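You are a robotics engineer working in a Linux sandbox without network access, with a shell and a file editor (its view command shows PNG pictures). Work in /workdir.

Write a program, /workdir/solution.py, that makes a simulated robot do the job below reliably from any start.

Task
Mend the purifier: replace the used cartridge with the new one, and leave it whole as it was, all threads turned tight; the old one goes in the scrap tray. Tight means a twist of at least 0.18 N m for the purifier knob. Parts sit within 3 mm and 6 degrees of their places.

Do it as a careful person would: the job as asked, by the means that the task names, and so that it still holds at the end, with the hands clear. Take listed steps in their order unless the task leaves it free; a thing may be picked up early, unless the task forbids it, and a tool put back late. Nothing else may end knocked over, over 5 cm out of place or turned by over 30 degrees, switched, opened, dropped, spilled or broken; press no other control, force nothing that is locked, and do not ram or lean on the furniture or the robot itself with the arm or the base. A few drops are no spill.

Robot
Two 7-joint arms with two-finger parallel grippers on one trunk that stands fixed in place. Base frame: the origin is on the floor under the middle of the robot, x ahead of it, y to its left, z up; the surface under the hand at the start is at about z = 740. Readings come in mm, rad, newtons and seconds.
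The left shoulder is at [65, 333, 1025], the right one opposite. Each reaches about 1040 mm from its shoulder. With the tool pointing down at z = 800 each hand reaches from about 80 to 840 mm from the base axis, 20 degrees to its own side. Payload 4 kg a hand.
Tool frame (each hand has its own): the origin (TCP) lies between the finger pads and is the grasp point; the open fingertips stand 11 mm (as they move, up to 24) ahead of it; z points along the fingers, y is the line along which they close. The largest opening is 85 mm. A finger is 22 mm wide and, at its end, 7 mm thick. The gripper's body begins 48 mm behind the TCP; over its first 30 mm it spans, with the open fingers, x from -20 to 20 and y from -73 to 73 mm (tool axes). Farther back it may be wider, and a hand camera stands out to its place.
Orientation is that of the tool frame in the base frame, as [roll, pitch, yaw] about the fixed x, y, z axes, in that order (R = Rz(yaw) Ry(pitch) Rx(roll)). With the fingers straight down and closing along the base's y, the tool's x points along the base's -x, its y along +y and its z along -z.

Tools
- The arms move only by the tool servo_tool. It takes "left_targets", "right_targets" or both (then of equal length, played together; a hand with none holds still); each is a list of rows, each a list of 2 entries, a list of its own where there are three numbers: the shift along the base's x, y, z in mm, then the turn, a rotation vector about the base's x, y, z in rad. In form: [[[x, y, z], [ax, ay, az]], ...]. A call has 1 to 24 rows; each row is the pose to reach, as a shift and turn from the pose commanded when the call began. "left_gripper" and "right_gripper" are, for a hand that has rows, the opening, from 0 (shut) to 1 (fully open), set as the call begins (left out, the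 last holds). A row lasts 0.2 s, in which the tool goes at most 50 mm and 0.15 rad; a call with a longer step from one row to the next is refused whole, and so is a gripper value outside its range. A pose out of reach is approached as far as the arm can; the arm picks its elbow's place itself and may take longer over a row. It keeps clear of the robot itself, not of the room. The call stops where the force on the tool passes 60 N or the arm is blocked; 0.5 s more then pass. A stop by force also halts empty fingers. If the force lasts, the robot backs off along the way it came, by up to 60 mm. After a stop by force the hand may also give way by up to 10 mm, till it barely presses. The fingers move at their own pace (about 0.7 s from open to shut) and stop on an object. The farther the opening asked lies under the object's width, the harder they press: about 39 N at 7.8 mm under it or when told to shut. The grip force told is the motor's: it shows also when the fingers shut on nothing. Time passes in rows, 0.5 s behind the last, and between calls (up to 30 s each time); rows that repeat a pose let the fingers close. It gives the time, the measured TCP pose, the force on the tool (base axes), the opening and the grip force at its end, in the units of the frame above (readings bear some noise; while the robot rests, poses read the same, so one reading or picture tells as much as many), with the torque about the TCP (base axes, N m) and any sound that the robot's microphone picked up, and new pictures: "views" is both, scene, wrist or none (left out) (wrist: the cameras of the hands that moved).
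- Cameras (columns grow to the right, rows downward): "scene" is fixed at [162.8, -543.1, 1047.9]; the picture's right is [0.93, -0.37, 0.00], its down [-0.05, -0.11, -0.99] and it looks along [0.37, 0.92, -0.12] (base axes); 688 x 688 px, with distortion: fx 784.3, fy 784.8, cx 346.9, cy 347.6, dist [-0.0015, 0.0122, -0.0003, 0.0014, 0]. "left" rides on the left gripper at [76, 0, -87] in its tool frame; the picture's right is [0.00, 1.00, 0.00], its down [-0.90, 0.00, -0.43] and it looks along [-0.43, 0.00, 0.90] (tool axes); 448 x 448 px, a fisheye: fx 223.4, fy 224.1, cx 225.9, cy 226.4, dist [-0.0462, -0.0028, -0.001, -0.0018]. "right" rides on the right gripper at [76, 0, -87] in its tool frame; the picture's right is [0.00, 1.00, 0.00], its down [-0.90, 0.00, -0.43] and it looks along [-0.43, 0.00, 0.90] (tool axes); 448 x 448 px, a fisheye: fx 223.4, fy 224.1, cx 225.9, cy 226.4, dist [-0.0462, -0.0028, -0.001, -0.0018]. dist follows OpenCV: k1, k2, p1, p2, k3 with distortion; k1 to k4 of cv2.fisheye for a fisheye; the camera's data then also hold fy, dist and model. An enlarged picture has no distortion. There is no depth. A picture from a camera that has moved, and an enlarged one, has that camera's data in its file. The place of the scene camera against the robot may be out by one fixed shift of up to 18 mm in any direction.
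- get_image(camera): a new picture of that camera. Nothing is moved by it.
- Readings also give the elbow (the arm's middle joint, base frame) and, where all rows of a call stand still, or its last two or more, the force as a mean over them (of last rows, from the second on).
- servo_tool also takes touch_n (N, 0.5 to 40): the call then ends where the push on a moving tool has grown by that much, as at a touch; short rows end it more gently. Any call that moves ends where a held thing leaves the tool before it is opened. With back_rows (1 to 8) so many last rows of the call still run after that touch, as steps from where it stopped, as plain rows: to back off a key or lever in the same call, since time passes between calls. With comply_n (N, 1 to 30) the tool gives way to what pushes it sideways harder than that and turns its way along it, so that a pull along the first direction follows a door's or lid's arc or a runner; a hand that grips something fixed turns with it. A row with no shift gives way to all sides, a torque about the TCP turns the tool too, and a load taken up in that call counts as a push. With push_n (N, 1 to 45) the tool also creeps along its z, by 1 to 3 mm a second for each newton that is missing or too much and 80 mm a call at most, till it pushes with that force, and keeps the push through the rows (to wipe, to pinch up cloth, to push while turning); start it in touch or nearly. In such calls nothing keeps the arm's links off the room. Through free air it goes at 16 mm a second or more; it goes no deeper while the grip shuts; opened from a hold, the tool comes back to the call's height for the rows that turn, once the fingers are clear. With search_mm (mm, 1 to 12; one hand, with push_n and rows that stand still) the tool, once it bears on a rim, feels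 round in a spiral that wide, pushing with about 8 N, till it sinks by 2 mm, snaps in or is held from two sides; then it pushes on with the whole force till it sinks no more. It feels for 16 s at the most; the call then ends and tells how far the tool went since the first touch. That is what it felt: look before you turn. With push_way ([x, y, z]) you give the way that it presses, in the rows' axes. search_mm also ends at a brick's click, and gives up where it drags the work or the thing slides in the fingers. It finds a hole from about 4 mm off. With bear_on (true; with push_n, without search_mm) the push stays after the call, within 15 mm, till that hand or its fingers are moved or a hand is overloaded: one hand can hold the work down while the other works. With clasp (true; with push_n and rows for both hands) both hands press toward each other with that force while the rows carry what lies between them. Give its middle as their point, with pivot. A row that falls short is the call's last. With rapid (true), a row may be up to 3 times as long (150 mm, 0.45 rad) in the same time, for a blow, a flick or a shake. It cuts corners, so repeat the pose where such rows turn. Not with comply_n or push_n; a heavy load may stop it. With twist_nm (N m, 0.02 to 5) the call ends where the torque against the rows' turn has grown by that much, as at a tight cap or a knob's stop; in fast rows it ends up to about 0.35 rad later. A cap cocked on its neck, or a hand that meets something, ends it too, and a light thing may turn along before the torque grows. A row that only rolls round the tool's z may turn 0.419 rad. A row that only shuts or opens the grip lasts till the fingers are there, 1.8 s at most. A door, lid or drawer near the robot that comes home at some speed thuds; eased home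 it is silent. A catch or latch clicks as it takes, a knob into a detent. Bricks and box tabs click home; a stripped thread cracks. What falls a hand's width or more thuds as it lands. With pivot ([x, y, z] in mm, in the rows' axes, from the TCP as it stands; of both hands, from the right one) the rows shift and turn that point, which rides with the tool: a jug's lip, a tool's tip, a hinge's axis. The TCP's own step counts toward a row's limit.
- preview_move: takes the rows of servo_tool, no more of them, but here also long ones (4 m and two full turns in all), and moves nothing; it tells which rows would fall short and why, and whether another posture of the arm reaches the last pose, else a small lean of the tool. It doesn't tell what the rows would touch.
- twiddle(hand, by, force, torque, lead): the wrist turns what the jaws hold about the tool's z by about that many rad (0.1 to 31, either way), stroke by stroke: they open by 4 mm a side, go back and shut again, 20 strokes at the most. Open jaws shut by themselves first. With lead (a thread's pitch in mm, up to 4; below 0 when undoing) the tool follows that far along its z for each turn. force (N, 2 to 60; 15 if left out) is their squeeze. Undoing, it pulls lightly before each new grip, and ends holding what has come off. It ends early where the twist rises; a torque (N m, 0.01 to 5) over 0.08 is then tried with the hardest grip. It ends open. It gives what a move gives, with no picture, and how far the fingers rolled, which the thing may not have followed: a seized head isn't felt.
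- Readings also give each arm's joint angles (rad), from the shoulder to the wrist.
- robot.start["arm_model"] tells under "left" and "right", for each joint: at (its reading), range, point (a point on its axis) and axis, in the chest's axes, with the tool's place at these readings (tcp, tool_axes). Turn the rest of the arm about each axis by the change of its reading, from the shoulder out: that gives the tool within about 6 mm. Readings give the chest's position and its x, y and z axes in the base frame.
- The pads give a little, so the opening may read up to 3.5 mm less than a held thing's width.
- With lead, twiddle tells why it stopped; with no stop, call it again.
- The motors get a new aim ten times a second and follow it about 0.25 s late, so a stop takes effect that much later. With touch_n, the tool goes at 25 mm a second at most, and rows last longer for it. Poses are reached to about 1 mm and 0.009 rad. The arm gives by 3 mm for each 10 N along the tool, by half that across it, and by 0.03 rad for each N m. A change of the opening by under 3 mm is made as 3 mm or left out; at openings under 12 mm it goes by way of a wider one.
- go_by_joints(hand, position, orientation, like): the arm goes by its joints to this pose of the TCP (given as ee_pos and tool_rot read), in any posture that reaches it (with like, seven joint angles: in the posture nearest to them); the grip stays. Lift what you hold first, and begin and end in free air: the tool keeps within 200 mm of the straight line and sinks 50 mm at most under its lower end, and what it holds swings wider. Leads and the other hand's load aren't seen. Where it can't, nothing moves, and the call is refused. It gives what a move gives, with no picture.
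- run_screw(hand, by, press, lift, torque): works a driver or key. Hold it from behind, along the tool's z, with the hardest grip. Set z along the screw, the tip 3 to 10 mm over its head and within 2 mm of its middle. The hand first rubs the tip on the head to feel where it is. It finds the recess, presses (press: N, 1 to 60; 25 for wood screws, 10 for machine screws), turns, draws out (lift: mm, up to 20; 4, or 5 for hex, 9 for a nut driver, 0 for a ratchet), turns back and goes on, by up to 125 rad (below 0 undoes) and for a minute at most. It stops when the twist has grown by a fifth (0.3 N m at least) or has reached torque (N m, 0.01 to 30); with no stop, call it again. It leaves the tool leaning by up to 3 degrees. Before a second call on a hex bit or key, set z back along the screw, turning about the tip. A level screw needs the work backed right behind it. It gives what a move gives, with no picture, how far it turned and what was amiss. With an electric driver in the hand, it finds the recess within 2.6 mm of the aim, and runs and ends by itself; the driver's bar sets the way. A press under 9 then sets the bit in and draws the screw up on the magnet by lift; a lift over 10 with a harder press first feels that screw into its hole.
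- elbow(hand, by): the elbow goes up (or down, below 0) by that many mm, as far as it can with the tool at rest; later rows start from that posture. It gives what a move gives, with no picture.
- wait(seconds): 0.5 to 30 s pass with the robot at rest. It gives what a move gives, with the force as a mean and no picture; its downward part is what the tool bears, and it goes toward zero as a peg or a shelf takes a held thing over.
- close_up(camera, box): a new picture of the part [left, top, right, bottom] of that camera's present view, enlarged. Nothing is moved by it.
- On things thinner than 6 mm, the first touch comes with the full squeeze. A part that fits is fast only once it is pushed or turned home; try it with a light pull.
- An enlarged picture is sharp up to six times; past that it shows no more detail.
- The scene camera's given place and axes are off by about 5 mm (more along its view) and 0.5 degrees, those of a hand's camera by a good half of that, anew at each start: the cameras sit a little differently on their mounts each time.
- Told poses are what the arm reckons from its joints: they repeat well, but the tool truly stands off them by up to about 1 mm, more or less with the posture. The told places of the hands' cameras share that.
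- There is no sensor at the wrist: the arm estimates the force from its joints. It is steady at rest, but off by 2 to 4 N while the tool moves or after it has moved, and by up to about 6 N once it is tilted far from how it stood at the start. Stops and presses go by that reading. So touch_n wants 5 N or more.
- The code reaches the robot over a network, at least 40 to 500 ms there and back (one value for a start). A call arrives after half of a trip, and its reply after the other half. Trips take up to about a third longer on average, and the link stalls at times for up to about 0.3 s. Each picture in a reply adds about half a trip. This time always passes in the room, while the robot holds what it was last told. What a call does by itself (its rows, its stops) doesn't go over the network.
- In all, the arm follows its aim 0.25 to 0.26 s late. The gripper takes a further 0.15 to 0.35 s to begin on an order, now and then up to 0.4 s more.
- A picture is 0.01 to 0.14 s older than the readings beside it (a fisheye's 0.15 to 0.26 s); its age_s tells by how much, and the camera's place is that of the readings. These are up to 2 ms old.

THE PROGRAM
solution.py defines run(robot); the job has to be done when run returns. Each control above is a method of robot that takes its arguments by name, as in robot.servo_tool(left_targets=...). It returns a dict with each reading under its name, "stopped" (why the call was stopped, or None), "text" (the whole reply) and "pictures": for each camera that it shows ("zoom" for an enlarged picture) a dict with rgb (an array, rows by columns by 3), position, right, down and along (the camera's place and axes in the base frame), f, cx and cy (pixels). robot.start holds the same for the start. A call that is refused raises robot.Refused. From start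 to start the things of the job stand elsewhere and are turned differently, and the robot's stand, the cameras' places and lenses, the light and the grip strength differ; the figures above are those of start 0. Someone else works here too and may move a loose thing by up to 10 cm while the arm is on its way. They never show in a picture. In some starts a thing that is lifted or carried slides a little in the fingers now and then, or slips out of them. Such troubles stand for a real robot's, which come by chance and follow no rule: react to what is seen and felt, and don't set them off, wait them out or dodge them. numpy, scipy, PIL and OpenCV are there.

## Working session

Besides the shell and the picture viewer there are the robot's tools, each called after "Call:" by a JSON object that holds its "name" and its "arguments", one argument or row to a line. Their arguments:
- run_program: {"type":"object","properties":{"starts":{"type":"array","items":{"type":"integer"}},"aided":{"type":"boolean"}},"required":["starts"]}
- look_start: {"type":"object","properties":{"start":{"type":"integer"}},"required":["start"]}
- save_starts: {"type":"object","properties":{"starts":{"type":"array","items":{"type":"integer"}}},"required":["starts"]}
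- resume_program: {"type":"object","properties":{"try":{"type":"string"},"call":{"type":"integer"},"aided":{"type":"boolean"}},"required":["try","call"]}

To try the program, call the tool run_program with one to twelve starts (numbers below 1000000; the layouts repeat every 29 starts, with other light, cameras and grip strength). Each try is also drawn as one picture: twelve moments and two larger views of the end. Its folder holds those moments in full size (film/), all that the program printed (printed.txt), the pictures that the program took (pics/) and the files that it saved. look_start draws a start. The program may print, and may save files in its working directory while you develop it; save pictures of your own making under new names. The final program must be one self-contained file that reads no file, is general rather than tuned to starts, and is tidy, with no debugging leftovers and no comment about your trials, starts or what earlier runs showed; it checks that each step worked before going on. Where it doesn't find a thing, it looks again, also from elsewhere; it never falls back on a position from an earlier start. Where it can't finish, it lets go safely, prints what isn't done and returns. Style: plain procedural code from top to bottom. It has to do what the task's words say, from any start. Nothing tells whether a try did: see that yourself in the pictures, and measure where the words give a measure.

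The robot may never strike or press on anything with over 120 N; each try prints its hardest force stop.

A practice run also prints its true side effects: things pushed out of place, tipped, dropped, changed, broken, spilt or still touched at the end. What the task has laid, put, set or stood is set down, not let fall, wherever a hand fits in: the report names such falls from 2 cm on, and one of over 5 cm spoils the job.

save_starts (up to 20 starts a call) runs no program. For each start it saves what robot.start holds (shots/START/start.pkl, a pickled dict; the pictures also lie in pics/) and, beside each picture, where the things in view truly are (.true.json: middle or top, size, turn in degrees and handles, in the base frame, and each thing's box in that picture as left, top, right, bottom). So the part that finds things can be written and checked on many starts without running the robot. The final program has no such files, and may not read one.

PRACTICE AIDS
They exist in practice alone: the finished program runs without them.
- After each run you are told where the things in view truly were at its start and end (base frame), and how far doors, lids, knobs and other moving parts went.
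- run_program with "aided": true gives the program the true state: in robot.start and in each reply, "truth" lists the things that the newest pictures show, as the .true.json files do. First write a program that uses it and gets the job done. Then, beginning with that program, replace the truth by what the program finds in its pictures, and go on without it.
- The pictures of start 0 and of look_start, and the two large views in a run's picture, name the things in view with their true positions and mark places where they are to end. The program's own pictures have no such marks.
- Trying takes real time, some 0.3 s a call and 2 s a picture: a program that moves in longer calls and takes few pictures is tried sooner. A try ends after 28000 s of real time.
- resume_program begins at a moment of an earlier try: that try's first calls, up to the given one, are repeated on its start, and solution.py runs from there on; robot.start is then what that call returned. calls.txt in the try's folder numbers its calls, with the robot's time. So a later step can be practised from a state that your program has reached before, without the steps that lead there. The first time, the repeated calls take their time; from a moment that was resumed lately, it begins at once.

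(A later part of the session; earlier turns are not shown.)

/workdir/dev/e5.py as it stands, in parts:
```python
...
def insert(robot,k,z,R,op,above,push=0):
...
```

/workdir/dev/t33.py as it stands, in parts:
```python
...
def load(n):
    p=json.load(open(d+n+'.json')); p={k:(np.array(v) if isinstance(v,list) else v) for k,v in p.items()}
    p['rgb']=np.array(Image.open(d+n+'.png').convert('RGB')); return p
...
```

```bash
cd /workdir; grep -v "match\|  fit" runs/050_start219/log.txt | tail -48 | cut -c1-330
```

```text
  5  793.0     servo 6  [459.5, 300.0, 1060.0] [-3.138, 0.0, 0.002] F [2.0, 0.8, -0.1] Tz 0.11 w 85.2 0.2 j [0.45, 0.232, 0.483, 1.569, -0.105, 1.368, 0.04] el [152.0, 291.9, 1434.0] 
  7  795.7     servo 6  [620.3, 300.0, 1059.3] [3.138, 0.007, 0.001] F [0.3, 0.8, 0.2] Tz 0.01 w 85.2 0.0 j [0.262, 0.649, 0.48, 0.937, -0.286, 1.618, 0.119] el [310.0, 270.1, 1358.1] 
  9  798.5     servo 6  [620.1, 129.4, 1060.9] [-3.141, -0.009, -0.002] F [0.6, -0.2, 0.2] Tz -0.03 w 85.2 0.0 j [0.515, 0.74, 0.476, 0.759, -0.316, 1.686, -0.188] el [312.0, 195.2, 1332.9] 
 11  801.3     servo 6  [460.2, 130.3, 1059.5] [-3.14, 0.0, 0.0] F [4.0, 0.8, 1.1] Tz 0.03 w 85.2 0.0 j [0.787, 0.346, 0.475, 1.421, -0.155, 1.414, -0.312] el [167.0, 231.0, 1420.0] 
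 12  801.3 SURVEY {'foot': array([567.32,  78.73, 762.  ]), 'scrap tray': array([519.8, 352. , 770. ]), 'used cartridge': array([522.32, 352.45, 824.  ]), 'knob': array([614.59, 213.77, 764.  ]), 'housing': array([492.7 , 202.87, 842.  ])} front 348.0 wall 493.0 spout 352 true {'foot': (array([577.,  61., 875.]), 0, -101.0), 'sc
 12  801.3 STANCE housing [492.7  202.87 842.  ] [-0.1  0. ]
 13  804.6     servo 6  [416.6, 210.4, 925.5] [3.138, 0.002, -0.091] F [1.9, -0.7, 1.4] Tz -0.02 w 85.2 0.1 j [0.686, 0.319, 0.473, 1.93, -0.183, 0.934, -0.031] el [168.0, 249.1, 1423.2] 
 15  806.7     servo 2  [409.8, 195.7, 924.6] [3.14, 0.002, -0.1] F [1.4, 2.0, 1.0] Tz -0.02 w 85.2 0.1 j [0.721, 0.318, 0.463, 1.936, -0.178, 0.929, -0.073] el [164.9, 246.0, 1423.9] 
 18  809.5     servo 2  [408.4, 191.2, 925.6] [-3.136, -0.003, -0.1] F [0.4, 0.4, 1.2] Tz -0.08 w 85.2 0.1 j [0.74, 0.314, 0.463, 1.936, -0.166, 0.927, -0.099] el [162.0, 245.1, 1424.0] 
 20  809.5 locate raised Setback the housing doesn't show where it was
 20  809.5 STANCE housing [567.32  78.73 864.  ] [-0.27  0.  ]
 21  813.0     servo 5  [494.4, 99.1, 924.2] [-3.14, 0.002, -0.263] F [3.3, -0.1, 1.1] Tz -0.09 w 85.2 0.0 j [0.742, 0.557, 0.401, 1.543, -0.232, 1.091, -0.023] el [229.9, 182.9, 1381.1] 
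 24  815.9     servo 2  [488.6, 107.7, 925.7] [3.134, 0.002, -0.271] F [1.1, 0.1, 0.0] Tz -0.01 w 85.2 0.0 j [0.728, 0.536, 0.396, 1.576, -0.234, 1.079, 0.002] el [226.0, 190.0, 1384.9] 
 27  818.6     servo 2  [487.1, 102.1, 925.2] [-3.136, -0.002, -0.269] F [0.3, 1.1, -0.3] Tz -0.03 w 85.2 0.1 j [0.749, 0.538, 0.401, 1.573, -0.223, 1.077, -0.023] el [223.8, 186.0, 1384.9] 
 29  818.6 locate raised Setback the housing doesn't show where it was
 29  818.6 LYING housing [466.06 179.03 769.  ] 15 1.04 {'name': 'purifier housing', 'centre': [469.0, 177.0, 768.0], 'size': [58.0, 58.0, 102.0], 'yaw': 104.0, 'tilt': 90, 'foot_top_z': [734.0, 803.0]}
 29  818.6 STANCE housing [466.06 179.03 875.  ] [-0.37  0.  ]
 30  823.0     servo 5  [395.4, 206.5, 924.6] [3.136, 0.0, -0.36] F [0.5, -1.0, 0.4] Tz -0.01 w 85.2 0.0 j [0.667, 0.274, 0.401, 1.988, -0.141, 0.904, 0.168] el [154.8, 262.2, 1428.9] 
 31  823.0 LYING housing [473.76 179.23 769.  ] 14 1.05 {'name': 'purifier housing', 'centre': [469.0, 177.0, 768.0], 'size': [58.0, 58.0, 102.0], 'yaw': 104.0, 'tilt': 90, 'foot_top_z': [734.0, 803.0]}
 32  823.0 TOP toward 194
 32  823.0 PARK housing [465.   190.   827.     0.46  -0.68]
 33  826.1     servo 1 {'left_gripper': 0.8941176470588236} [395.5, 206.1, 924.5] [3.136, 0.0, -0.36] F [0.6, -1.2, 0.4] Tz -0.01 w 76.3 0.1 j [0.668, 0.276, 0.401, 1.986, -0.141, 0.906, 0.166] el [156.0, 262.0, 1429.1] 
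 34  827.5     servo 2  [395.6, 206.0, 925.7] [-3.138, -0.002, -0.36] F [0.9, -0.6, 0.8] Tz -0.02 w 76.3 0.1 j [0.677, 0.274, 0.403, 1.986, -0.131, 0.906, 0.152] el [154.1, 262.1, 1429.1] 
 35  829.8     servo 7  [438.8, 170.5, 924.2] [-3.136, 0.002, 0.241] F [0.0, 1.6, 0.2] Tz 0.0 w 76.3 0.1 j [0.792, 0.407, 0.541, 1.822, -0.243, 0.983, -0.391] el [183.0, 213.8, 1409.8] 
 36  836.3     servo 9  [438.9, 171.0, 925.5] [3.138, -0.841, 0.244] F [1.0, -1.0, 3.1] Tz 0.13 w 76.3 0.2 j [0.298, 0.492, -0.845, 2.377, 1.59, 1.147, -2.592] el [248.1, 280.0, 1398.0] 
 37  842.1     servo 24 {'touch_n': 7.0} [438.7, 170.7, 811.5] [3.14, -0.841, 0.244] F [1.3, 0.2, 3.7] Tz 0.04 w 76.3 0.0 j [0.461, 0.904, -0.672, 2.443, 1.904, 1.347, -3.023] el [356.9, 189.9, 1288.0] 
 38  844.7     servo 8 {'touch_n': 7.0} [438.5, 171.0, 777.4] [-3.133, -0.848, 0.237] F [0.9, -1.4, 2.5] Tz 0.44 w 76.3 0.0 j [0.4, 1.107, -0.764, 2.429, 1.969, 1.552, -3.054] el [408.0, 191.1, 1217.1] 
 39  846.9     servo 1 {'left_gripper': 0.0} [438.5, 170.9, 777.5] [-3.133, -0.848, 0.237] F [1.2, -1.4, 2.5] Tz 0.44 w 56.8 25.3 j [0.4, 1.107, -0.764, 2.429, 1.969, 1.55, -3.054] el [407.0, 191.1, 1217.0] 
 40  850.2     servo 12  [438.1, 170.4, 991.0] [3.131, -0.847, 0.251] F [2.2, -1.6, 1.2] Tz 0.25 w 56.8 25.8 j [-0.007, 0.391, -1.199, 2.279, 1.422, 1.211, -2.323] el [215.0, 340.0, 1415.9] 
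 41  853.6     servo 9  [436.9, 166.7, 995.9] [-3.14, -0.103, 0.227] F [-0.4, 1.3, 0.1] Tz -0.04 w 56.8 25.8 j [-0.412, 0.6, -1.375, 1.73, 0.712, 1.306, -1.342] el [268.9, 432.9, 1374.9] ['the left upper arm leant on something, up to 55 N', 'hardest press of base, trunk or arm so far: 51 N', 'stops so far: 1', 'stopped in row 9 
 41  853.6 go raised Setback the hand met something on its way (stopped in row 9 (left hand): the arm was blocked (upper arm on something outside); the commanded pose is now the measured one)
 42  855.3     elbow 0 {'by': 30} [436.9, 166.7, 996.0] [-3.14, -0.105, 0.227] F [2.0, -0.2, -0.7] Tz 0.03 w 56.8 25.5 j [-0.346, 0.471, -1.161, 1.733, 0.559, 1.204, -1.19] el [232.0, 402.0, 1402.2] ['hardest press of base, trunk or arm so far: 51 N', 'stops so far: 1']
 43  856.5     servo 2  [436.6, 166.4, 990.8] [-3.14, 0.0, 0.227] F [0.6, -1.4, -0.5] Tz -0.07 w 56.8 26.0 j [-0.337, 0.543, -1.15, 1.663, 0.517, 1.279, -1.143] el [258.0, 409.0, 1388.1] ['hardest press of base, trunk or arm so far: 51 N', 'stops so far: 1']
 44  858.5     elbow 0 {'by': 30} [436.7, 166.4, 991.1] [-3.14, -0.001, 0.227] F [1.8, 1.5, 0.8] Tz -0.08 w 56.8 26.0 j [-0.152, 0.403, -0.789, 1.669, 0.307, 1.197, -0.937] el [217.9, 361.0, 1414.0] ['hardest press of base, trunk or arm so far: 51 N', 'stops so far: 1']
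 45  859.9     servo 2  [439.5, 170.8, 990.3] [3.138, 0.005, 0.244] F [-0.2, 1.3, 0.1] Tz -0.16 w 56.8 25.9 j [-0.168, 0.407, -0.785, 1.665, 0.298, 1.197, -0.932] el [219.0, 364.0, 1413.0] ['hardest press of base, trunk or arm so far: 51 N', 'stops so far: 1']
 46  861.4     elbow 0 {'by': 30} [439.4, 170.7, 990.4] [3.138, 0.005, 0.244] F [0.5, 0.9, 1.1] Tz -0.12 w 56.8 26.1 j [-0.031, 0.358, -0.576, 1.67, 0.201, 1.176, -0.838] el [203.9, 341.0, 1420.0] ['left hand out of reach, approached as far as the arm can: row 1', 'hardest press of base, trunk or arm so far: 51 N', 'stops so far
 47  864.3     servo 9  [438.5, 170.6, 991.3] [-3.135, -0.843, 0.243] F [-0.4, -1.8, 1.4] Tz 0.28 w 56.8 26.4 j [0.712, 0.173, -0.267, 2.286, 1.297, 0.864, -2.206] el [117.0, 288.0, 1440.1] ['hardest press of base, trunk or arm so far: 51 N', 'stops so far: 1']
 48  870.0     servo 24 {'touch_n': 7.0} [438.7, 170.8, 922.6] [3.138, -0.848, 0.25] F [1.9, -0.2, 0.9] Tz 0.12 w 56.8 25.2 j [0.749, 0.374, -0.25, 2.393, 1.585, 0.867, -2.62] el [174.9, 231.2, 1417.0] ['hardest press of base, trunk or arm so far: 51 N', 'stops so far: 1']
 49  875.8     servo 24 {'touch_n': 7.0} [438.8, 170.9, 853.3] [3.138, -0.848, 0.25] F [0.6, -1.5, 3.0] Tz 0.25 w 56.8 25.4 j [0.763, 0.623, -0.246, 2.449, 1.841, 0.958, -2.986] el [241.3, 164.8, 1367.0] ['hardest press of base, trunk or arm so far: 51 N', 'stops so far: 1']
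 50  881.5     servo 24 {'touch_n': 7.0} [438.1, 170.3, 785.1] [-3.134, -0.841, 0.241] F [0.5, -1.4, 1.1] Tz 0.29 w 56.8 26.2 j [0.435, 1.037, -0.714, 2.431, 1.948, 1.464, -3.058] el [389.9, 184.9, 1243.0] ['hardest press of base, trunk or arm so far: 51 N', 'stops so far: 1']
 51  883.5     servo 11 {'touch_n': 7.0} [438.2, 170.6, 777.9] [3.131, -0.854, 0.255] F [3.3, -0.3, 3.5] Tz 0.32 w 56.8 25.9 j [0.396, 1.115, -0.775, 2.435, 1.974, 1.571, -3.07] el [410.0, 191.9, 1214.0] ['hardest press of base, trunk or arm so far: 51 N', 'stops so far: 1', 'stopped in row 5 (left hand): TOUCH']
 52  885.0     servo 8 {'touch_n': 7.0} [438.9, 170.2, 778.3] [-3.138, -0.852, 0.248] F [2.8, -1.0, 4.7] Tz 0.47 w 56.8 25.9 j [0.396, 1.112, -0.775, 2.426, 1.963, 1.564, -3.054] el [409.0, 192.1, 1215.0] ['hardest press of base, trunk or arm so far: 51 N', 'stops so far: 1', 'stopped in row 3 (left hand): TOUCH']
 53  886.8     servo 1 {'left_gripper': 0.9176470588235294} [438.5, 170.7, 778.1] [-3.138, -0.839, 0.246] F [3.1, -1.5, 2.6] Tz 0.52 w 78.4 0.1 j [0.384, 1.103, -0.784, 2.426, 1.962, 1.548, -3.042] el [409.0, 197.1, 1218.2] ['hardest press of base, trunk or arm so far: 51 N', 'stops so far: 1']
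 54  889.5     servo 9  [438.1, 170.5, 924.6] [-3.138, -0.838, 0.246] F [2.0, -2.8, 0.2] Tz 0.36 w 78.4 0.0 j [0.164, 0.616, -1.082, 2.365, 1.592, 1.335, -2.587] el [297.1, 300.0, 1371.2] ['hardest press of base, trunk or arm so far: 51 N', 'stops so far: 1']
 54  889.5 SHIFTED housing [438.82 170.55 777.     0.24   0.84] [465.   190.   827.     0.46  -0.68]
 55  892.9     servo 9  [439.1, 165.4, 933.3] [-3.141, -0.127, 0.227] F [2.4, -1.8, 2.8] Tz 0.02 w 78.4 0.1 j [-0.363, 0.691, -1.326, 1.864, 0.866, 1.178, -1.492] el [303.1, 432.9, 1353.0] ['the left upper arm leant on something, up to 51 N', 'hardest press of base, trunk or arm so far: 51 N', 'stops so far: 2', 'stopped in row 
 55  892.9 go raised Setback the hand met something on its way (stopped in row 9 (left hand): the arm was blocked; the commanded pose is now the measured one)
 55  892.9 survey raised Setback the hand met something on its way (stopped in row 9 (left hand): the arm was blocked; the commanded pose is now the measured one)
```

```bash
cd /workdir; grep -l "hardest press\|leant" runs/0[34]*/log.txt | tr '\n' ' '; echo; grep -ho "wall [0-9.]*" runs/04*/log.txt | sort | uniq -c | sort -k3 -n | awk '{printf "%s:%s ", $3,$1}'; echo; python3 - <<'E'
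import glob,json,os,numpy as np
np.set_printoptions(precision=2,suppress=True)
for f in sorted(glob.glob('/workdir/runs/049_start230/pics/*.json')):
    d=json.load(open(f))
    print(os.path.basename(f)[:-5].replace('_left','').replace('_zoom','z'), *np.round(d['position']).astype(int), end=' | ')
E
```

```text
runs/030_start38/log.txt runs/031_start38/log.txt runs/033_start38/log.txt 
484.0:20 489.25:1 490.0:6 493.0:18 496.0:2 517.0:2 538.0:2 547.0:2 550.0:2 559.0:6 586.0:2 604.0:9 609.25:6 610.0:3 
000 336 439 1192 | 000_right 300 -6 1192 | 000_scene 315 333 1678 | 006 536 300 1146 | 008 696 300 1147 | 011 696 130 1147 | 013 536 131 1147 | 015 637 198 1011 | 016z 637 198 1011 | 019z 640 202 1012 | 021z 640 200 1072 | 023z 644 125 1011 | 026z 714 183 1012 | 028z 700 249 1011 | 031z 640 277 1012 | 033z 640 278 1072 | 037 640 200 1011 | 038z 640 200 1011 | 042z 653 125 977 | 057 501 184 1012 | 059z 566 145 1011 | 069 500 185 1012 | 070z 500 185 1012 | 072 644 200 1011 | 073z 644 200 1011 | 077z 717 184 943 | 081 525 283 1077 | 083z 602 291 1078 | 093 525 283 1012 | 097 490 250 1147 | 099 652 250 1146 | 101 651 80 1147 | 103 490 81 1147 | 106 526 282 1011 | 107z 526 282 1011 | 109 525 282 1012 | 110z 525 282 1012 | 112 644 200 1011 | 113z 644 200 1011 | 116z 717 183 953 | 120 521 416 1012 | 123z 597 428 1012 | 132 522 415 1011 | 133z 522 415 1011 | 136 644 200 1012 | 137z 644 201 1012 | 139 646 201 1012 | 143 484 375 1147 | 145 645 375 1146 | 147 644 204 1147 | 149 485 205 1147 | 151 648 202 1011 | 153 386 309 1012 | 156 390 295 1011 | 160 536 300 1147 | 162 696 300 1146 | 164 696 131 1147 | 166 536 130 1147 | 168 641 196 1011 | 170 389 308 1012 | 173 782 17 1035 | 177 491 251 1147 | 179 651 249 1147 | 181 650 80 1147 | 183 491 80 1147 | 185 642 198 1012 | 187 761 15 1036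 | 190 736 -12 1031 | 194 484 375 1147 | 196 646 374 1146 | 198 644 205 1146 | 200 485 206 1147 | 202 642 197 1012 | 203z 642 197 1012 | 205 643 200 1012 | 206z 643 200 1012 | 209z 717 183 921 | 214 686 412 1057 | 216z 763 422 1056 | 225 686 414 1011 | 226z 686 414 1011 | 228 688 415 1012 | 231 799 350 1029 | 232z 799 350 1030 | 235z 850 340 918 | 239 643 201 1058 | 240z 644 201 1057 | 242z 692 189 1076 | 254 644 200 1012 | 255z 644 200 1012 | 257 524 414 1012 | 258z 525 414 1012 | 262z 599 429 852 | 266 644 202 1012 | 267z 644 202 1012 | 269z 718 182 1012 | 280 644 200 1011 | 281z 644 200 1011 | 283 481 159 1012 | 285 464 190 1012 | 287 452 218 1012 | 291 536 302 1146 | 293 696 300 1146 | 295 696 129 1147 | 297 535 131 1148 | 300 527 280 1011 | 301z 527 280 1011 | 303 525 281 1012 | 304z 526 281 1012 | 307z 601 275 921 | 311 644 198 1077 | 312z 644 198 1077 | 314z 718 181 1076 | 325 642 201 1012 | 326z 642 201 1012 | 328 505 185 1011 | 329z 505 185 1011 | 333z 574 160 852 | 337 644 200 1012 | 338z 644 200 1012 | 340z 717 183 1012 | 358z 719 213 976 | 386 644 200 1012 | 387z 644 200 1012 | 389 687 412 1011 | 393 491 250 1147 | 395 651 250 1146 | 397 652 79 1148 | 399 490 81 1146 | 401 687 413 1012 | 402z 687 413 1012 | 404 684 413 1012 | 405z 684 413 1012 | 407 687 414 1012 | 408z 687 414 1012 | 410 685 409 1011 | 
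```

View /workdir/runs/049_start230/film.png

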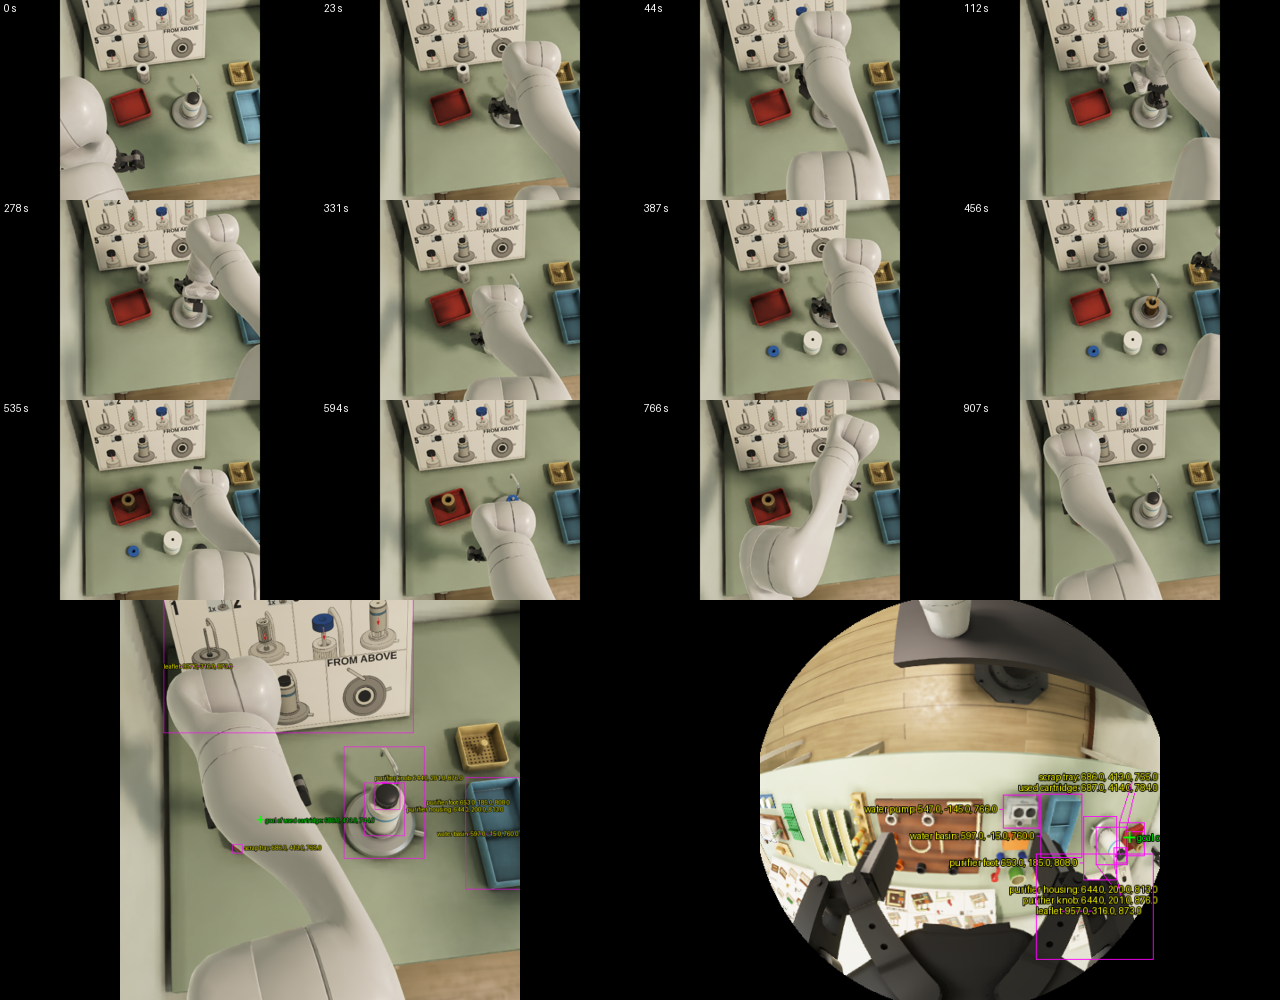

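```bash
cd /workdir; cat dev/t34.py | head -40; cat > dev/t50.py <<'E'
import sys,json,cv2,numpy as np
sys.path.insert(0,'/workdir/dev')
from sol import *
from PIL import Image
def load(run,n):
    d=json.load(open(f'/workdir/runs/{run}/pics/{n}.json')); d={k:(np.array(v) if isinstance(v,list) else v) for k,v in d.items()}
    d['rgb']=np.array(Image.open(f'/workdir/runs/{run}/pics/{n}.png').convert('RGB')); return d
if __name__=='__main__':
    ims=[load('049_start230',n)['rgb'] for n in ('093_left','109_left','139_left','283_left','389_left','401_left')]
    Image.fromarray(np.vstack([np.hstack(ims[:3]),np.hstack(ims[3:])])).save('/tmp/a.png')
    print({k:v for k,v in load('049_start230','093_left').items() if k!='rgb'})
E
python3 dev/t50.py
```

```text
import sys,pickle,glob,os; sys.path.insert(0,'dev')
from sol import *
import sol045 as old
from multiprocessing import Pool
TN={KNOB: 'purifier knob', HOUSING: 'purifier housing', RING: 'seal ring', USED: 'used cartridge', NEW: 'new cartridge', FOOT: 'purifier foot', TRAY: 'scrap tray'}
V=['old',1500,3000]
def one(run):
    F=pickle.load(open(run+'/fish.pkl','rb'))
    if len(F)<6 or 'places' not in F[0] or np.abs(F[0]['places'][FOOT][:2]).max()>0 or not F[5]['truth'] or len(F[0]['built'])<4: return None
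    shots=[f['shot'] for f in F[:4]]
    tint=old.table_tint([p for p,_ in shots]); S={}
    tone=table_tone([p for p,_ in shots],WORK_AREA)
    T={}
    for f in F[:5]: T.update(f['truth'])
    for vn,pics in (('old',[dict(p,masks=old.colour_masks(p,tint,o)) for p,o in shots]),('new',[with_masks(*s,tone) for s in shots])):
        front,wall=table_edges(pics); table=(GRID[...,0]>=front)&(GRID[...,1]<=wall); free=map_of(pics,'table')&table
        job=SimpleNamespace(places={n:np.array([0,0,TABLE+PARTS[n].height]) for n in (FOOT,NEW,TRAY)},built=[USED,RING,HOUSING,KNOB])
        r=dict(front=front,wall=wall,free=int(free.sum()))
        for n in (FOOT,NEW,TRAY):
            t=T.get(TN[KNOB if n==FOOT else n])
            if t is None or n==FOOT and t['centre'][2]<870: continue
            near=cells_near([np.array(t['centre'])],45 if n!=NEW else 25)
            xy,s=best_match(pics,looks_of(job,n),near); _,s2=best_match(pics,looks_of(job,n),table&~cells_near([np.array(t['centre'])],80))
            r[n]=(s,s2,np.linalg.norm(xy-t['centre'][:2]))
        S[vn]=r
    out=[]
    for f in F[4:]:
        p,o=f['shot']
        if abs(f['tcp'][0][2]-1060)<3 or run in('runs/040_start85',): continue
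        for n,pl in f['places'].items():
            if np.linalg.norm(p['position'][:2]-pl[:2])>6 or n==f['held']: continue
            t=f['truth'].get(TN[n])
            if t is None or t['tilt']>5 or n not in (FOOT,TRAY) and t['foot_top_z'][0]>750: continue
            c=np.array(t['centre'][:2])
            top=None
            if n==FOOT:
                a=np.radians(t['yaw']+122); c=c+np.array([[np.cos(a),-np.sin(a)],[np.sin(a),np.cos(a)]])@[-9,15]
                on=[k for k in (USED,NEW,RING,HOUSING,KNOB) if TN[k] in f['truth'] and np.linalg.norm(f['truth'][TN[k]]['centre'][:2]-c)<5 and abs(f['truth'][TN[k]]['foot_top_z'][1]-TABLE-PARTS[k].seat)<9]
                top=on[-1] if on else None
                if top!=(f['built'][-1] if f['built'] else None): continue
{'position': array([ 524.8,  282.9, 1011.9]), 'right': array([ 0.0853, -0.9963,  0.0017]), 'down': array([-0.8991, -0.0762,  0.4311]), 'along': array([-0.4294, -0.0383, -0.9023]), 'f': 223.4, 'cx': 225.9, 'cy': 226.4, 'fy': 224.1, 'dist': array([-0.0462, -0.0028, -0.001 , -0.0018]), 'model': 'fisheye', 'age_s': 0.19}
```

View /tmp/a.png

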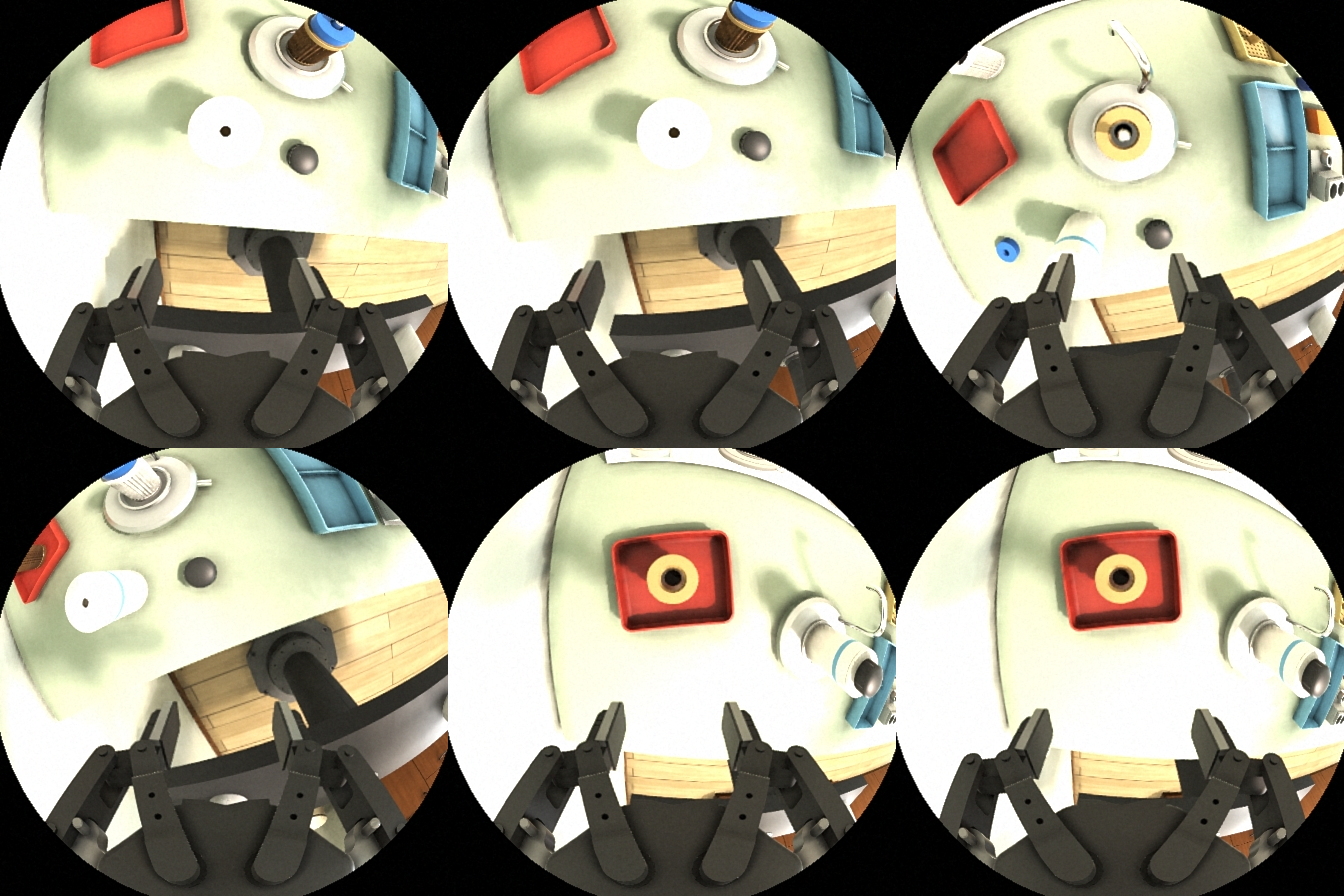

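```bash
cd /workdir; cat > dev/t51.py <<'E'
import glob,os,re
from t50 import *
seen={}
for run in sorted(glob.glob('/workdir/runs/0[2-4]*')):
    s=int(run.split('start')[1]); fs=sorted(glob.glob(run+'/pics/*_left.json'))
    P=[]
    for f in fs:
        p=load(os.path.basename(run),os.path.basename(f)[:-5])
        if abs(p['position'][2]-1011)<4: P.append(p)
    if len(P)<8: continue
    v=[]
    for p in P[:16]:
        a=p['rgb'][40:200,110:340].reshape(-1,3).astype(float)
        v.append(list(np.median(a,0))+[(a.max(1)>250).mean(),(a.min(1)>250).mean()])
    p0=load(os.path.basename(run),'000_left')
    seen[s]=(np.median(v,0),np.median(p0['rgb'][100:200,150:300].reshape(-1,3),0),np.median(p0['rgb'][380:430,200:250].reshape(-1,3),0))
for s,(v,a,b) in sorted(seen.items(),key=lambda kv:-kv[1][0][1]): print(s,v[:3].round(),v[3:].round(2),a,b)
E
cd dev; python3 t51.py; ls /workdir/shots | tr '\n' ' '
```

```text
0 1 10 11 12 13 14 15 16 17 18 19 2 20 21 22 23 24 25 26 27 28 3 4 5 6 7 8 9 Traceback (most recent call last):
  File "/workdir/dev/t51.py", line 15, in <module>
    p0=load(os.path.basename(run),'000_left')
  File "/workdir/dev/t50.py", line 6, in load
    d=json.load(open(f'/workdir/runs/{run}/pics/{n}.json')); d={k:(np.array(v) if isinstance(v,list) else v) for k,v in d.items()}
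                ~~~~^^^^^^^^^^^^^^^^^^^^^^^^^^^^^^^^^^^^^^
FileNotFoundError: [Errno 2] No such file or directory: '/workdir/runs/026_start39/pics/000_left.json'
```

```bash
cd /workdir/dev; sed -i 's/    if len(P)<8: continue/    if len(P)<8 or not os.path.exists(run+"\/pics\/000_left.json"): continue/' t51.py; python3 t51.py | awk 'NR<=14 || NR%6==0'; python3 t51.py | tail -3
```

```text
230 [253. 253. 215.] [0.61 0.12] [227. 227. 182.] [55. 52. 46.]
210 [191. 200. 173.] [0.04 0.01] [221. 230. 203.] [50. 50. 45.]
43 [192. 197. 156.] [0. 0.] [179. 183. 138.] [42. 41. 33.]
56 [192. 196. 175.] [0. 0.] [197. 204. 175.] [47. 46. 42.]
48 [164. 178. 148.] [0. 0.] [177. 187. 156.] [36. 38. 35.]
55 [166. 176. 144.] [0.01 0.  ] [196. 200. 164.] [38. 40. 36.]
36 [162. 176. 143.] [0. 0.] [172. 186. 156.] [37. 38. 33.]
50 [168. 174. 143.] [0. 0.] [182. 190. 154.] [40. 39. 33.]
218 [168. 174. 137.] [0. 0.] [159. 166. 126.] [42. 42. 34.]
112 [164. 173. 148.] [0. 0.] [157. 164. 137.] [35. 36. 31.]
110 [160. 172. 140.] [0. 0.] [213. 225. 196.] [42. 43. 36.]
40 [160. 170. 138.] [0. 0.] [156. 165. 132.] [32. 33. 27.]
51 [167. 170. 133.] [0. 0.] [186. 188. 149.] [40. 38. 32.]
54 [168. 169. 138.] [0. 0.] [184. 184. 149.] [41. 40. 35.]
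220 [163. 167. 135.] [0. 0.] [211. 220. 177.] [46. 45. 38.]
102 [156. 164. 139.] [0. 0.] [133. 131. 103.] [37. 37. 33.]
212 [152. 158. 137.] [0. 0.] [152. 157. 132.] [34. 32. 28.]
46 [152. 152. 122.] [0. 0.] [166. 171. 133.] [40. 38. 32.]
214 [142. 149. 124.] [0. 0.] [141. 144. 114.] [30. 30. 26.]
203 [138. 148. 124.] [0. 0.] [134. 128. 105.] [32. 32. 29.]
107 [131. 138. 114.] [0. 0.] [155. 168. 141.] [36. 36. 32.]
216 [128. 125. 100.] [0. 0.] [111. 112.  85.] [28. 26. 22.]
49 [132. 128.  88.] [0. 0.] [136. 130.  90.] [35. 32. 25.]
216 [128. 125. 100.] [0. 0.] [111. 112.  85.] [28. 26. 22.]
213 [126. 118.  86.] [0. 0.] [156.5 148.5 112. ] [31. 27. 21.]
```

Call:
{"name": "save_starts", "arguments": {
  "starts": [1000,1001,1002,1003,1004,1005,1006,1007,1008,1009,1010,1011,1012,1013,1014,1015,1016,1017,1018,1019]
}}

```text
shots/1000: start.pkl, pics/000_scene.true.json, pics/000_right.true.json, pics/000_left.true.json
shots/1001: start.pkl, pics/000_scene.true.json, pics/000_right.true.json, pics/000_left.true.json
shots/1002: start.pkl, pics/000_scene.true.json, pics/000_right.true.json, pics/000_left.true.json
shots/1003: start.pkl, pics/000_scene.true.json, pics/000_right.true.json, pics/000_left.true.json
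shots/1004: start.pkl, pics/000_scene.true.json, pics/000_right.true.json, pics/000_left.true.json
shots/1005: start.pkl, pics/000_scene.true.json, pics/000_right.true.json, pics/000_left.true.json
shots/1006: start.pkl, pics/000_scene.true.json, pics/000_right.true.json, pics/000_left.true.json
shots/1007: start.pkl, pics/000_scene.true.json, pics/000_right.true.json, pics/000_left.true.json
shots/1008: start.pkl, pics/000_scene.true.json, pics/000_right.true.json, pics/000_left.true.json
shots/1009: start.pkl, pics/000_scene.true.json, pics/000_right.true.json, pics/000_left.true.json
shots/1010: start.pkl, pics/000_scene.true.json, pics/000_right.true.json, pics/000_left.true.json
shots/1011: start.pkl, pics/000_scene.true.json, pics/000_right.true.json, pics/000_left.true.json
shots/1012: start.pkl, pics/000_scene.true.json, pics/000_right.true.json, pics/000_left.true.json
shots/1013: start.pkl, pics/000_scene.true.json, pics/000_right.true.json, pics/000_left.true.json
shots/1014: start.pkl, pics/000_scene.true.json, pics/000_right.true.json, pics/000_left.true.json
shots/1015: start.pkl, pics/000_scene.true.json, pics/000_right.true.json, pics/000_left.true.json
shots/1016: start.pkl, pics/000_scene.true.json, pics/000_right.true.json, pics/000_left.true.json
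shots/1017: start.pkl, pics/000_scene.true.json, pics/000_right.true.json, pics/000_left.true.json
shots/1018: start.pkl, pics/000_scene.true.json, pics/000_right.true.json, pics/000_left.true.json
shots/1019: start.pkl, pics/000_scene.true.json, pics/000_right.true.json, pics/000_left.true.json
```

```bash
cd /workdir; ls shots/1000 shots/1000/pics
```

```text
shots/1000:
pics
start.pkl

shots/1000/pics:
000_left.json
000_left.png
000_left.true.json
000_right.json
000_right.png
000_right.true.json
000_scene.json
000_scene.png
000_scene.true.json
```

Call:
{"name": "save_starts", "arguments": {
  "starts": [1020,1021,1022,1023,1024,1025,1026,1027,1028,1029,1030,1031,1032,1033,1034,1035,1036,1037,1038,1039]
}}

```text
shots/1020: start.pkl, pics/000_scene.true.json, pics/000_right.true.json, pics/000_left.true.json
shots/1021: start.pkl, pics/000_scene.true.json, pics/000_right.true.json, pics/000_left.true.json
shots/1022: start.pkl, pics/000_scene.true.json, pics/000_right.true.json, pics/000_left.true.json
shots/1023: start.pkl, pics/000_scene.true.json, pics/000_right.true.json, pics/000_left.true.json
shots/1024: start.pkl, pics/000_scene.true.json, pics/000_right.true.json, pics/000_left.true.json
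shots/1025: start.pkl, pics/000_scene.true.json, pics/000_right.true.json, pics/000_left.true.json
shots/1026: start.pkl, pics/000_scene.true.json, pics/000_right.true.json, pics/000_left.true.json
shots/1027: start.pkl, pics/000_scene.true.json, pics/000_right.true.json, pics/000_left.true.json
shots/1028: start.pkl, pics/000_scene.true.json, pics/000_right.true.json, pics/000_left.true.json
shots/1029: start.pkl, pics/000_scene.true.json, pics/000_right.true.json, pics/000_left.true.json
shots/1030: start.pkl, pics/000_scene.true.json, pics/000_right.true.json, pics/000_left.true.json
shots/1031: start.pkl, pics/000_scene.true.json, pics/000_right.true.json, pics/000_left.true.json
shots/1032: start.pkl, pics/000_scene.true.json, pics/000_right.true.json, pics/000_left.true.json
shots/1033: start.pkl, pics/000_scene.true.json, pics/000_right.true.json, pics/000_left.true.json
shots/1034: start.pkl, pics/000_scene.true.json, pics/000_right.true.json, pics/000_left.true.json
shots/1035: start.pkl, pics/000_scene.true.json, pics/000_right.true.json, pics/000_left.true.json
shots/1036: start.pkl, pics/000_scene.true.json, pics/000_right.true.json, pics/000_left.true.json
shots/1037: start.pkl, pics/000_scene.true.json, pics/000_right.true.json, pics/000_left.true.json
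shots/1038: start.pkl, pics/000_scene.true.json, pics/000_right.true.json, pics/000_left.true.json
shots/1039: start.pkl, pics/000_scene.true.json, pics/000_right.true.json, pics/000_left.true.json
```

Call:
{"name": "save_starts", "arguments": {
  "starts": [1040,1041,1042,1043,1044,1045,1046,1047,1048,1049,1050,1051,1052,1053,1054,1055,1056,1057,1058,1059]
}}

```text
shots/1040: start.pkl, pics/000_scene.true.json, pics/000_right.true.json, pics/000_left.true.json
shots/1041: start.pkl, pics/000_scene.true.json, pics/000_right.true.json, pics/000_left.true.json
shots/1042: start.pkl, pics/000_scene.true.json, pics/000_right.true.json, pics/000_left.true.json
shots/1043: start.pkl, pics/000_scene.true.json, pics/000_right.true.json, pics/000_left.true.json
shots/1044: start.pkl, pics/000_scene.true.json, pics/000_right.true.json, pics/000_left.true.json
shots/1045: start.pkl, pics/000_scene.true.json, pics/000_right.true.json, pics/000_left.true.json
shots/1046: start.pkl, pics/000_scene.true.json, pics/000_right.true.json, pics/000_left.true.json
shots/1047: start.pkl, pics/000_scene.true.json, pics/000_right.true.json, pics/000_left.true.json
shots/1048: start.pkl, pics/000_scene.true.json, pics/000_right.true.json, pics/000_left.true.json
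shots/1049: start.pkl, pics/000_scene.true.json, pics/000_right.true.json, pics/000_left.true.json
shots/1050: start.pkl, pics/000_scene.true.json, pics/000_right.true.json, pics/000_left.true.json
shots/1051: start.pkl, pics/000_scene.true.json, pics/000_right.true.json, pics/000_left.true.json
shots/1052: start.pkl, pics/000_scene.true.json, pics/000_right.true.json, pics/000_left.true.json
shots/1053: start.pkl, pics/000_scene.true.json, pics/000_right.true.json, pics/000_left.true.json
shots/1054: start.pkl, pics/000_scene.true.json, pics/000_right.true.json, pics/000_left.true.json
shots/1055: start.pkl, pics/000_scene.true.json, pics/000_right.true.json, pics/000_left.true.json
shots/1056: start.pkl, pics/000_scene.true.json, pics/000_right.true.json, pics/000_left.true.json
shots/1057: start.pkl, pics/000_scene.true.json, pics/000_right.true.json, pics/000_left.true.json
shots/1058: start.pkl, pics/000_scene.true.json, pics/000_right.true.json, pics/000_left.true.json
shots/1059: start.pkl, pics/000_scene.true.json, pics/000_right.true.json, pics/000_left.true.json
```

Call:
{"name": "save_starts", "arguments": {
  "starts": [1060,1061,1062,1063,1064,1065,1066,1067,1068,1069,1070,1071,1072,1073,1074,1075,1076,1077,1078,1079]
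}}

```text
shots/1060: start.pkl, pics/000_scene.true.json, pics/000_right.true.json, pics/000_left.true.json
shots/1061: start.pkl, pics/000_scene.true.json, pics/000_right.true.json, pics/000_left.true.json
shots/1062: start.pkl, pics/000_scene.true.json, pics/000_right.true.json, pics/000_left.true.json
shots/1063: start.pkl, pics/000_scene.true.json, pics/000_right.true.json, pics/000_left.true.json
shots/1064: start.pkl, pics/000_scene.true.json, pics/000_right.true.json, pics/000_left.true.json
shots/1065: start.pkl, pics/000_scene.true.json, pics/000_right.true.json, pics/000_left.true.json
shots/1066: start.pkl, pics/000_scene.true.json, pics/000_right.true.json, pics/000_left.true.json
shots/1067: start.pkl, pics/000_scene.true.json, pics/000_right.true.json, pics/000_left.true.json
shots/1068: start.pkl, pics/000_scene.true.json, pics/000_right.true.json, pics/000_left.true.json
shots/1069: start.pkl, pics/000_scene.true.json, pics/000_right.true.json, pics/000_left.true.json
shots/1070: start.pkl, pics/000_scene.true.json, pics/000_right.true.json, pics/000_left.true.json
shots/1071: start.pkl, pics/000_scene.true.json, pics/000_right.true.json, pics/000_left.true.json
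shots/1072: start.pkl, pics/000_scene.true.json, pics/000_right.true.json, pics/000_left.true.json
shots/1073: start.pkl, pics/000_scene.true.json, pics/000_right.true.json, pics/000_left.true.json
shots/1074: start.pkl, pics/000_scene.true.json, pics/000_right.true.json, pics/000_left.true.json
shots/1075: start.pkl, pics/000_scene.true.json, pics/000_right.true.json, pics/000_left.true.json
shots/1076: start.pkl, pics/000_scene.true.json, pics/000_right.true.json, pics/000_left.true.json
shots/1077: start.pkl, pics/000_scene.true.json, pics/000_right.true.json, pics/000_left.true.json
shots/1078: start.pkl, pics/000_scene.true.json, pics/000_right.true.json, pics/000_left.true.json
shots/1079: start.pkl, pics/000_scene.true.json, pics/000_right.true.json, pics/000_left.true.json
```

```bash
cd /workdir; cat > dev/t52.py <<'E'
import glob,numpy as np
from PIL import Image
R=[]
fs=[(d.split('/')[-1],d+'/pics/000_left.png') for d in glob.glob('/workdir/shots/*')]+[('230','/workdir/runs/049_start230/pics/000_left.png'),('210','/workdir/runs/045_start210/pics/000_left.png'),('213','/workdir/runs/045_start213/pics/000_left.png')]
for s,f in fs:
    a=np.array(Image.open(f).convert('RGB')).astype(float)
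    b=a[20:230,80:370].reshape(-1,3)
    R.append((s,np.median(a[380:430,200:250].reshape(-1,3),0),np.median(b,0),(b.max(1)>250).mean(),f))
R.sort(key=lambda r:-r[2][1])
for r in R[:14]+R[-5:]: print(r[0],r[1],r[2],'%.2f'%r[3])
sel=R[:10]+R[-2:]
ims=[np.array(Image.open(r[4]).convert('RGB').resize((300,300))) for r in sel]
Image.fromarray(np.vstack([np.hstack(ims[i:i+4]) for i in (0,4,8)])).save('/tmp/a.png')
E
python3 dev/t52.py
```

```text
1009 [54. 55. 47.] [234. 244. 211.] 0.43
230 [55. 52. 46.] [235. 232. 184.] 0.46
210 [50. 50. 45.] [219. 227. 200.] 0.26
1010 [45. 45. 40.] [202. 211. 184.] 0.19
1053 [42. 42. 35.] [196. 206. 166.] 0.02
1038 [38.5 41.  37. ] [184. 204. 179.] 0.00
1045 [34. 34. 30.] [194. 204. 167.] 0.00
2 [39. 39. 36.] [192. 199. 175.] 0.00
1046 [39. 38. 32.] [194. 198. 163.] 0.00
12 [44. 43. 36.] [190. 197. 153.] 0.09
1048 [45. 43. 36.] [194. 196. 153.] 0.07
1072 [44. 42. 36.] [197. 196. 161.] 0.00
23 [37. 36. 31.] [189. 193. 160.] 0.00
1037 [36. 37. 33.] [179. 192. 158.] 0.00
0 [26. 25. 21.] [126. 128. 101.] 0.00
1049 [36. 32. 26.] [139. 123.  93.] 0.00
1078 [22. 21. 18.] [117. 118.  89.] 0.00
1025 [27. 24. 20.] [121. 118.  89.] 0.00
1003 [25. 24. 22.] [111. 116.  95.] 0.00
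```

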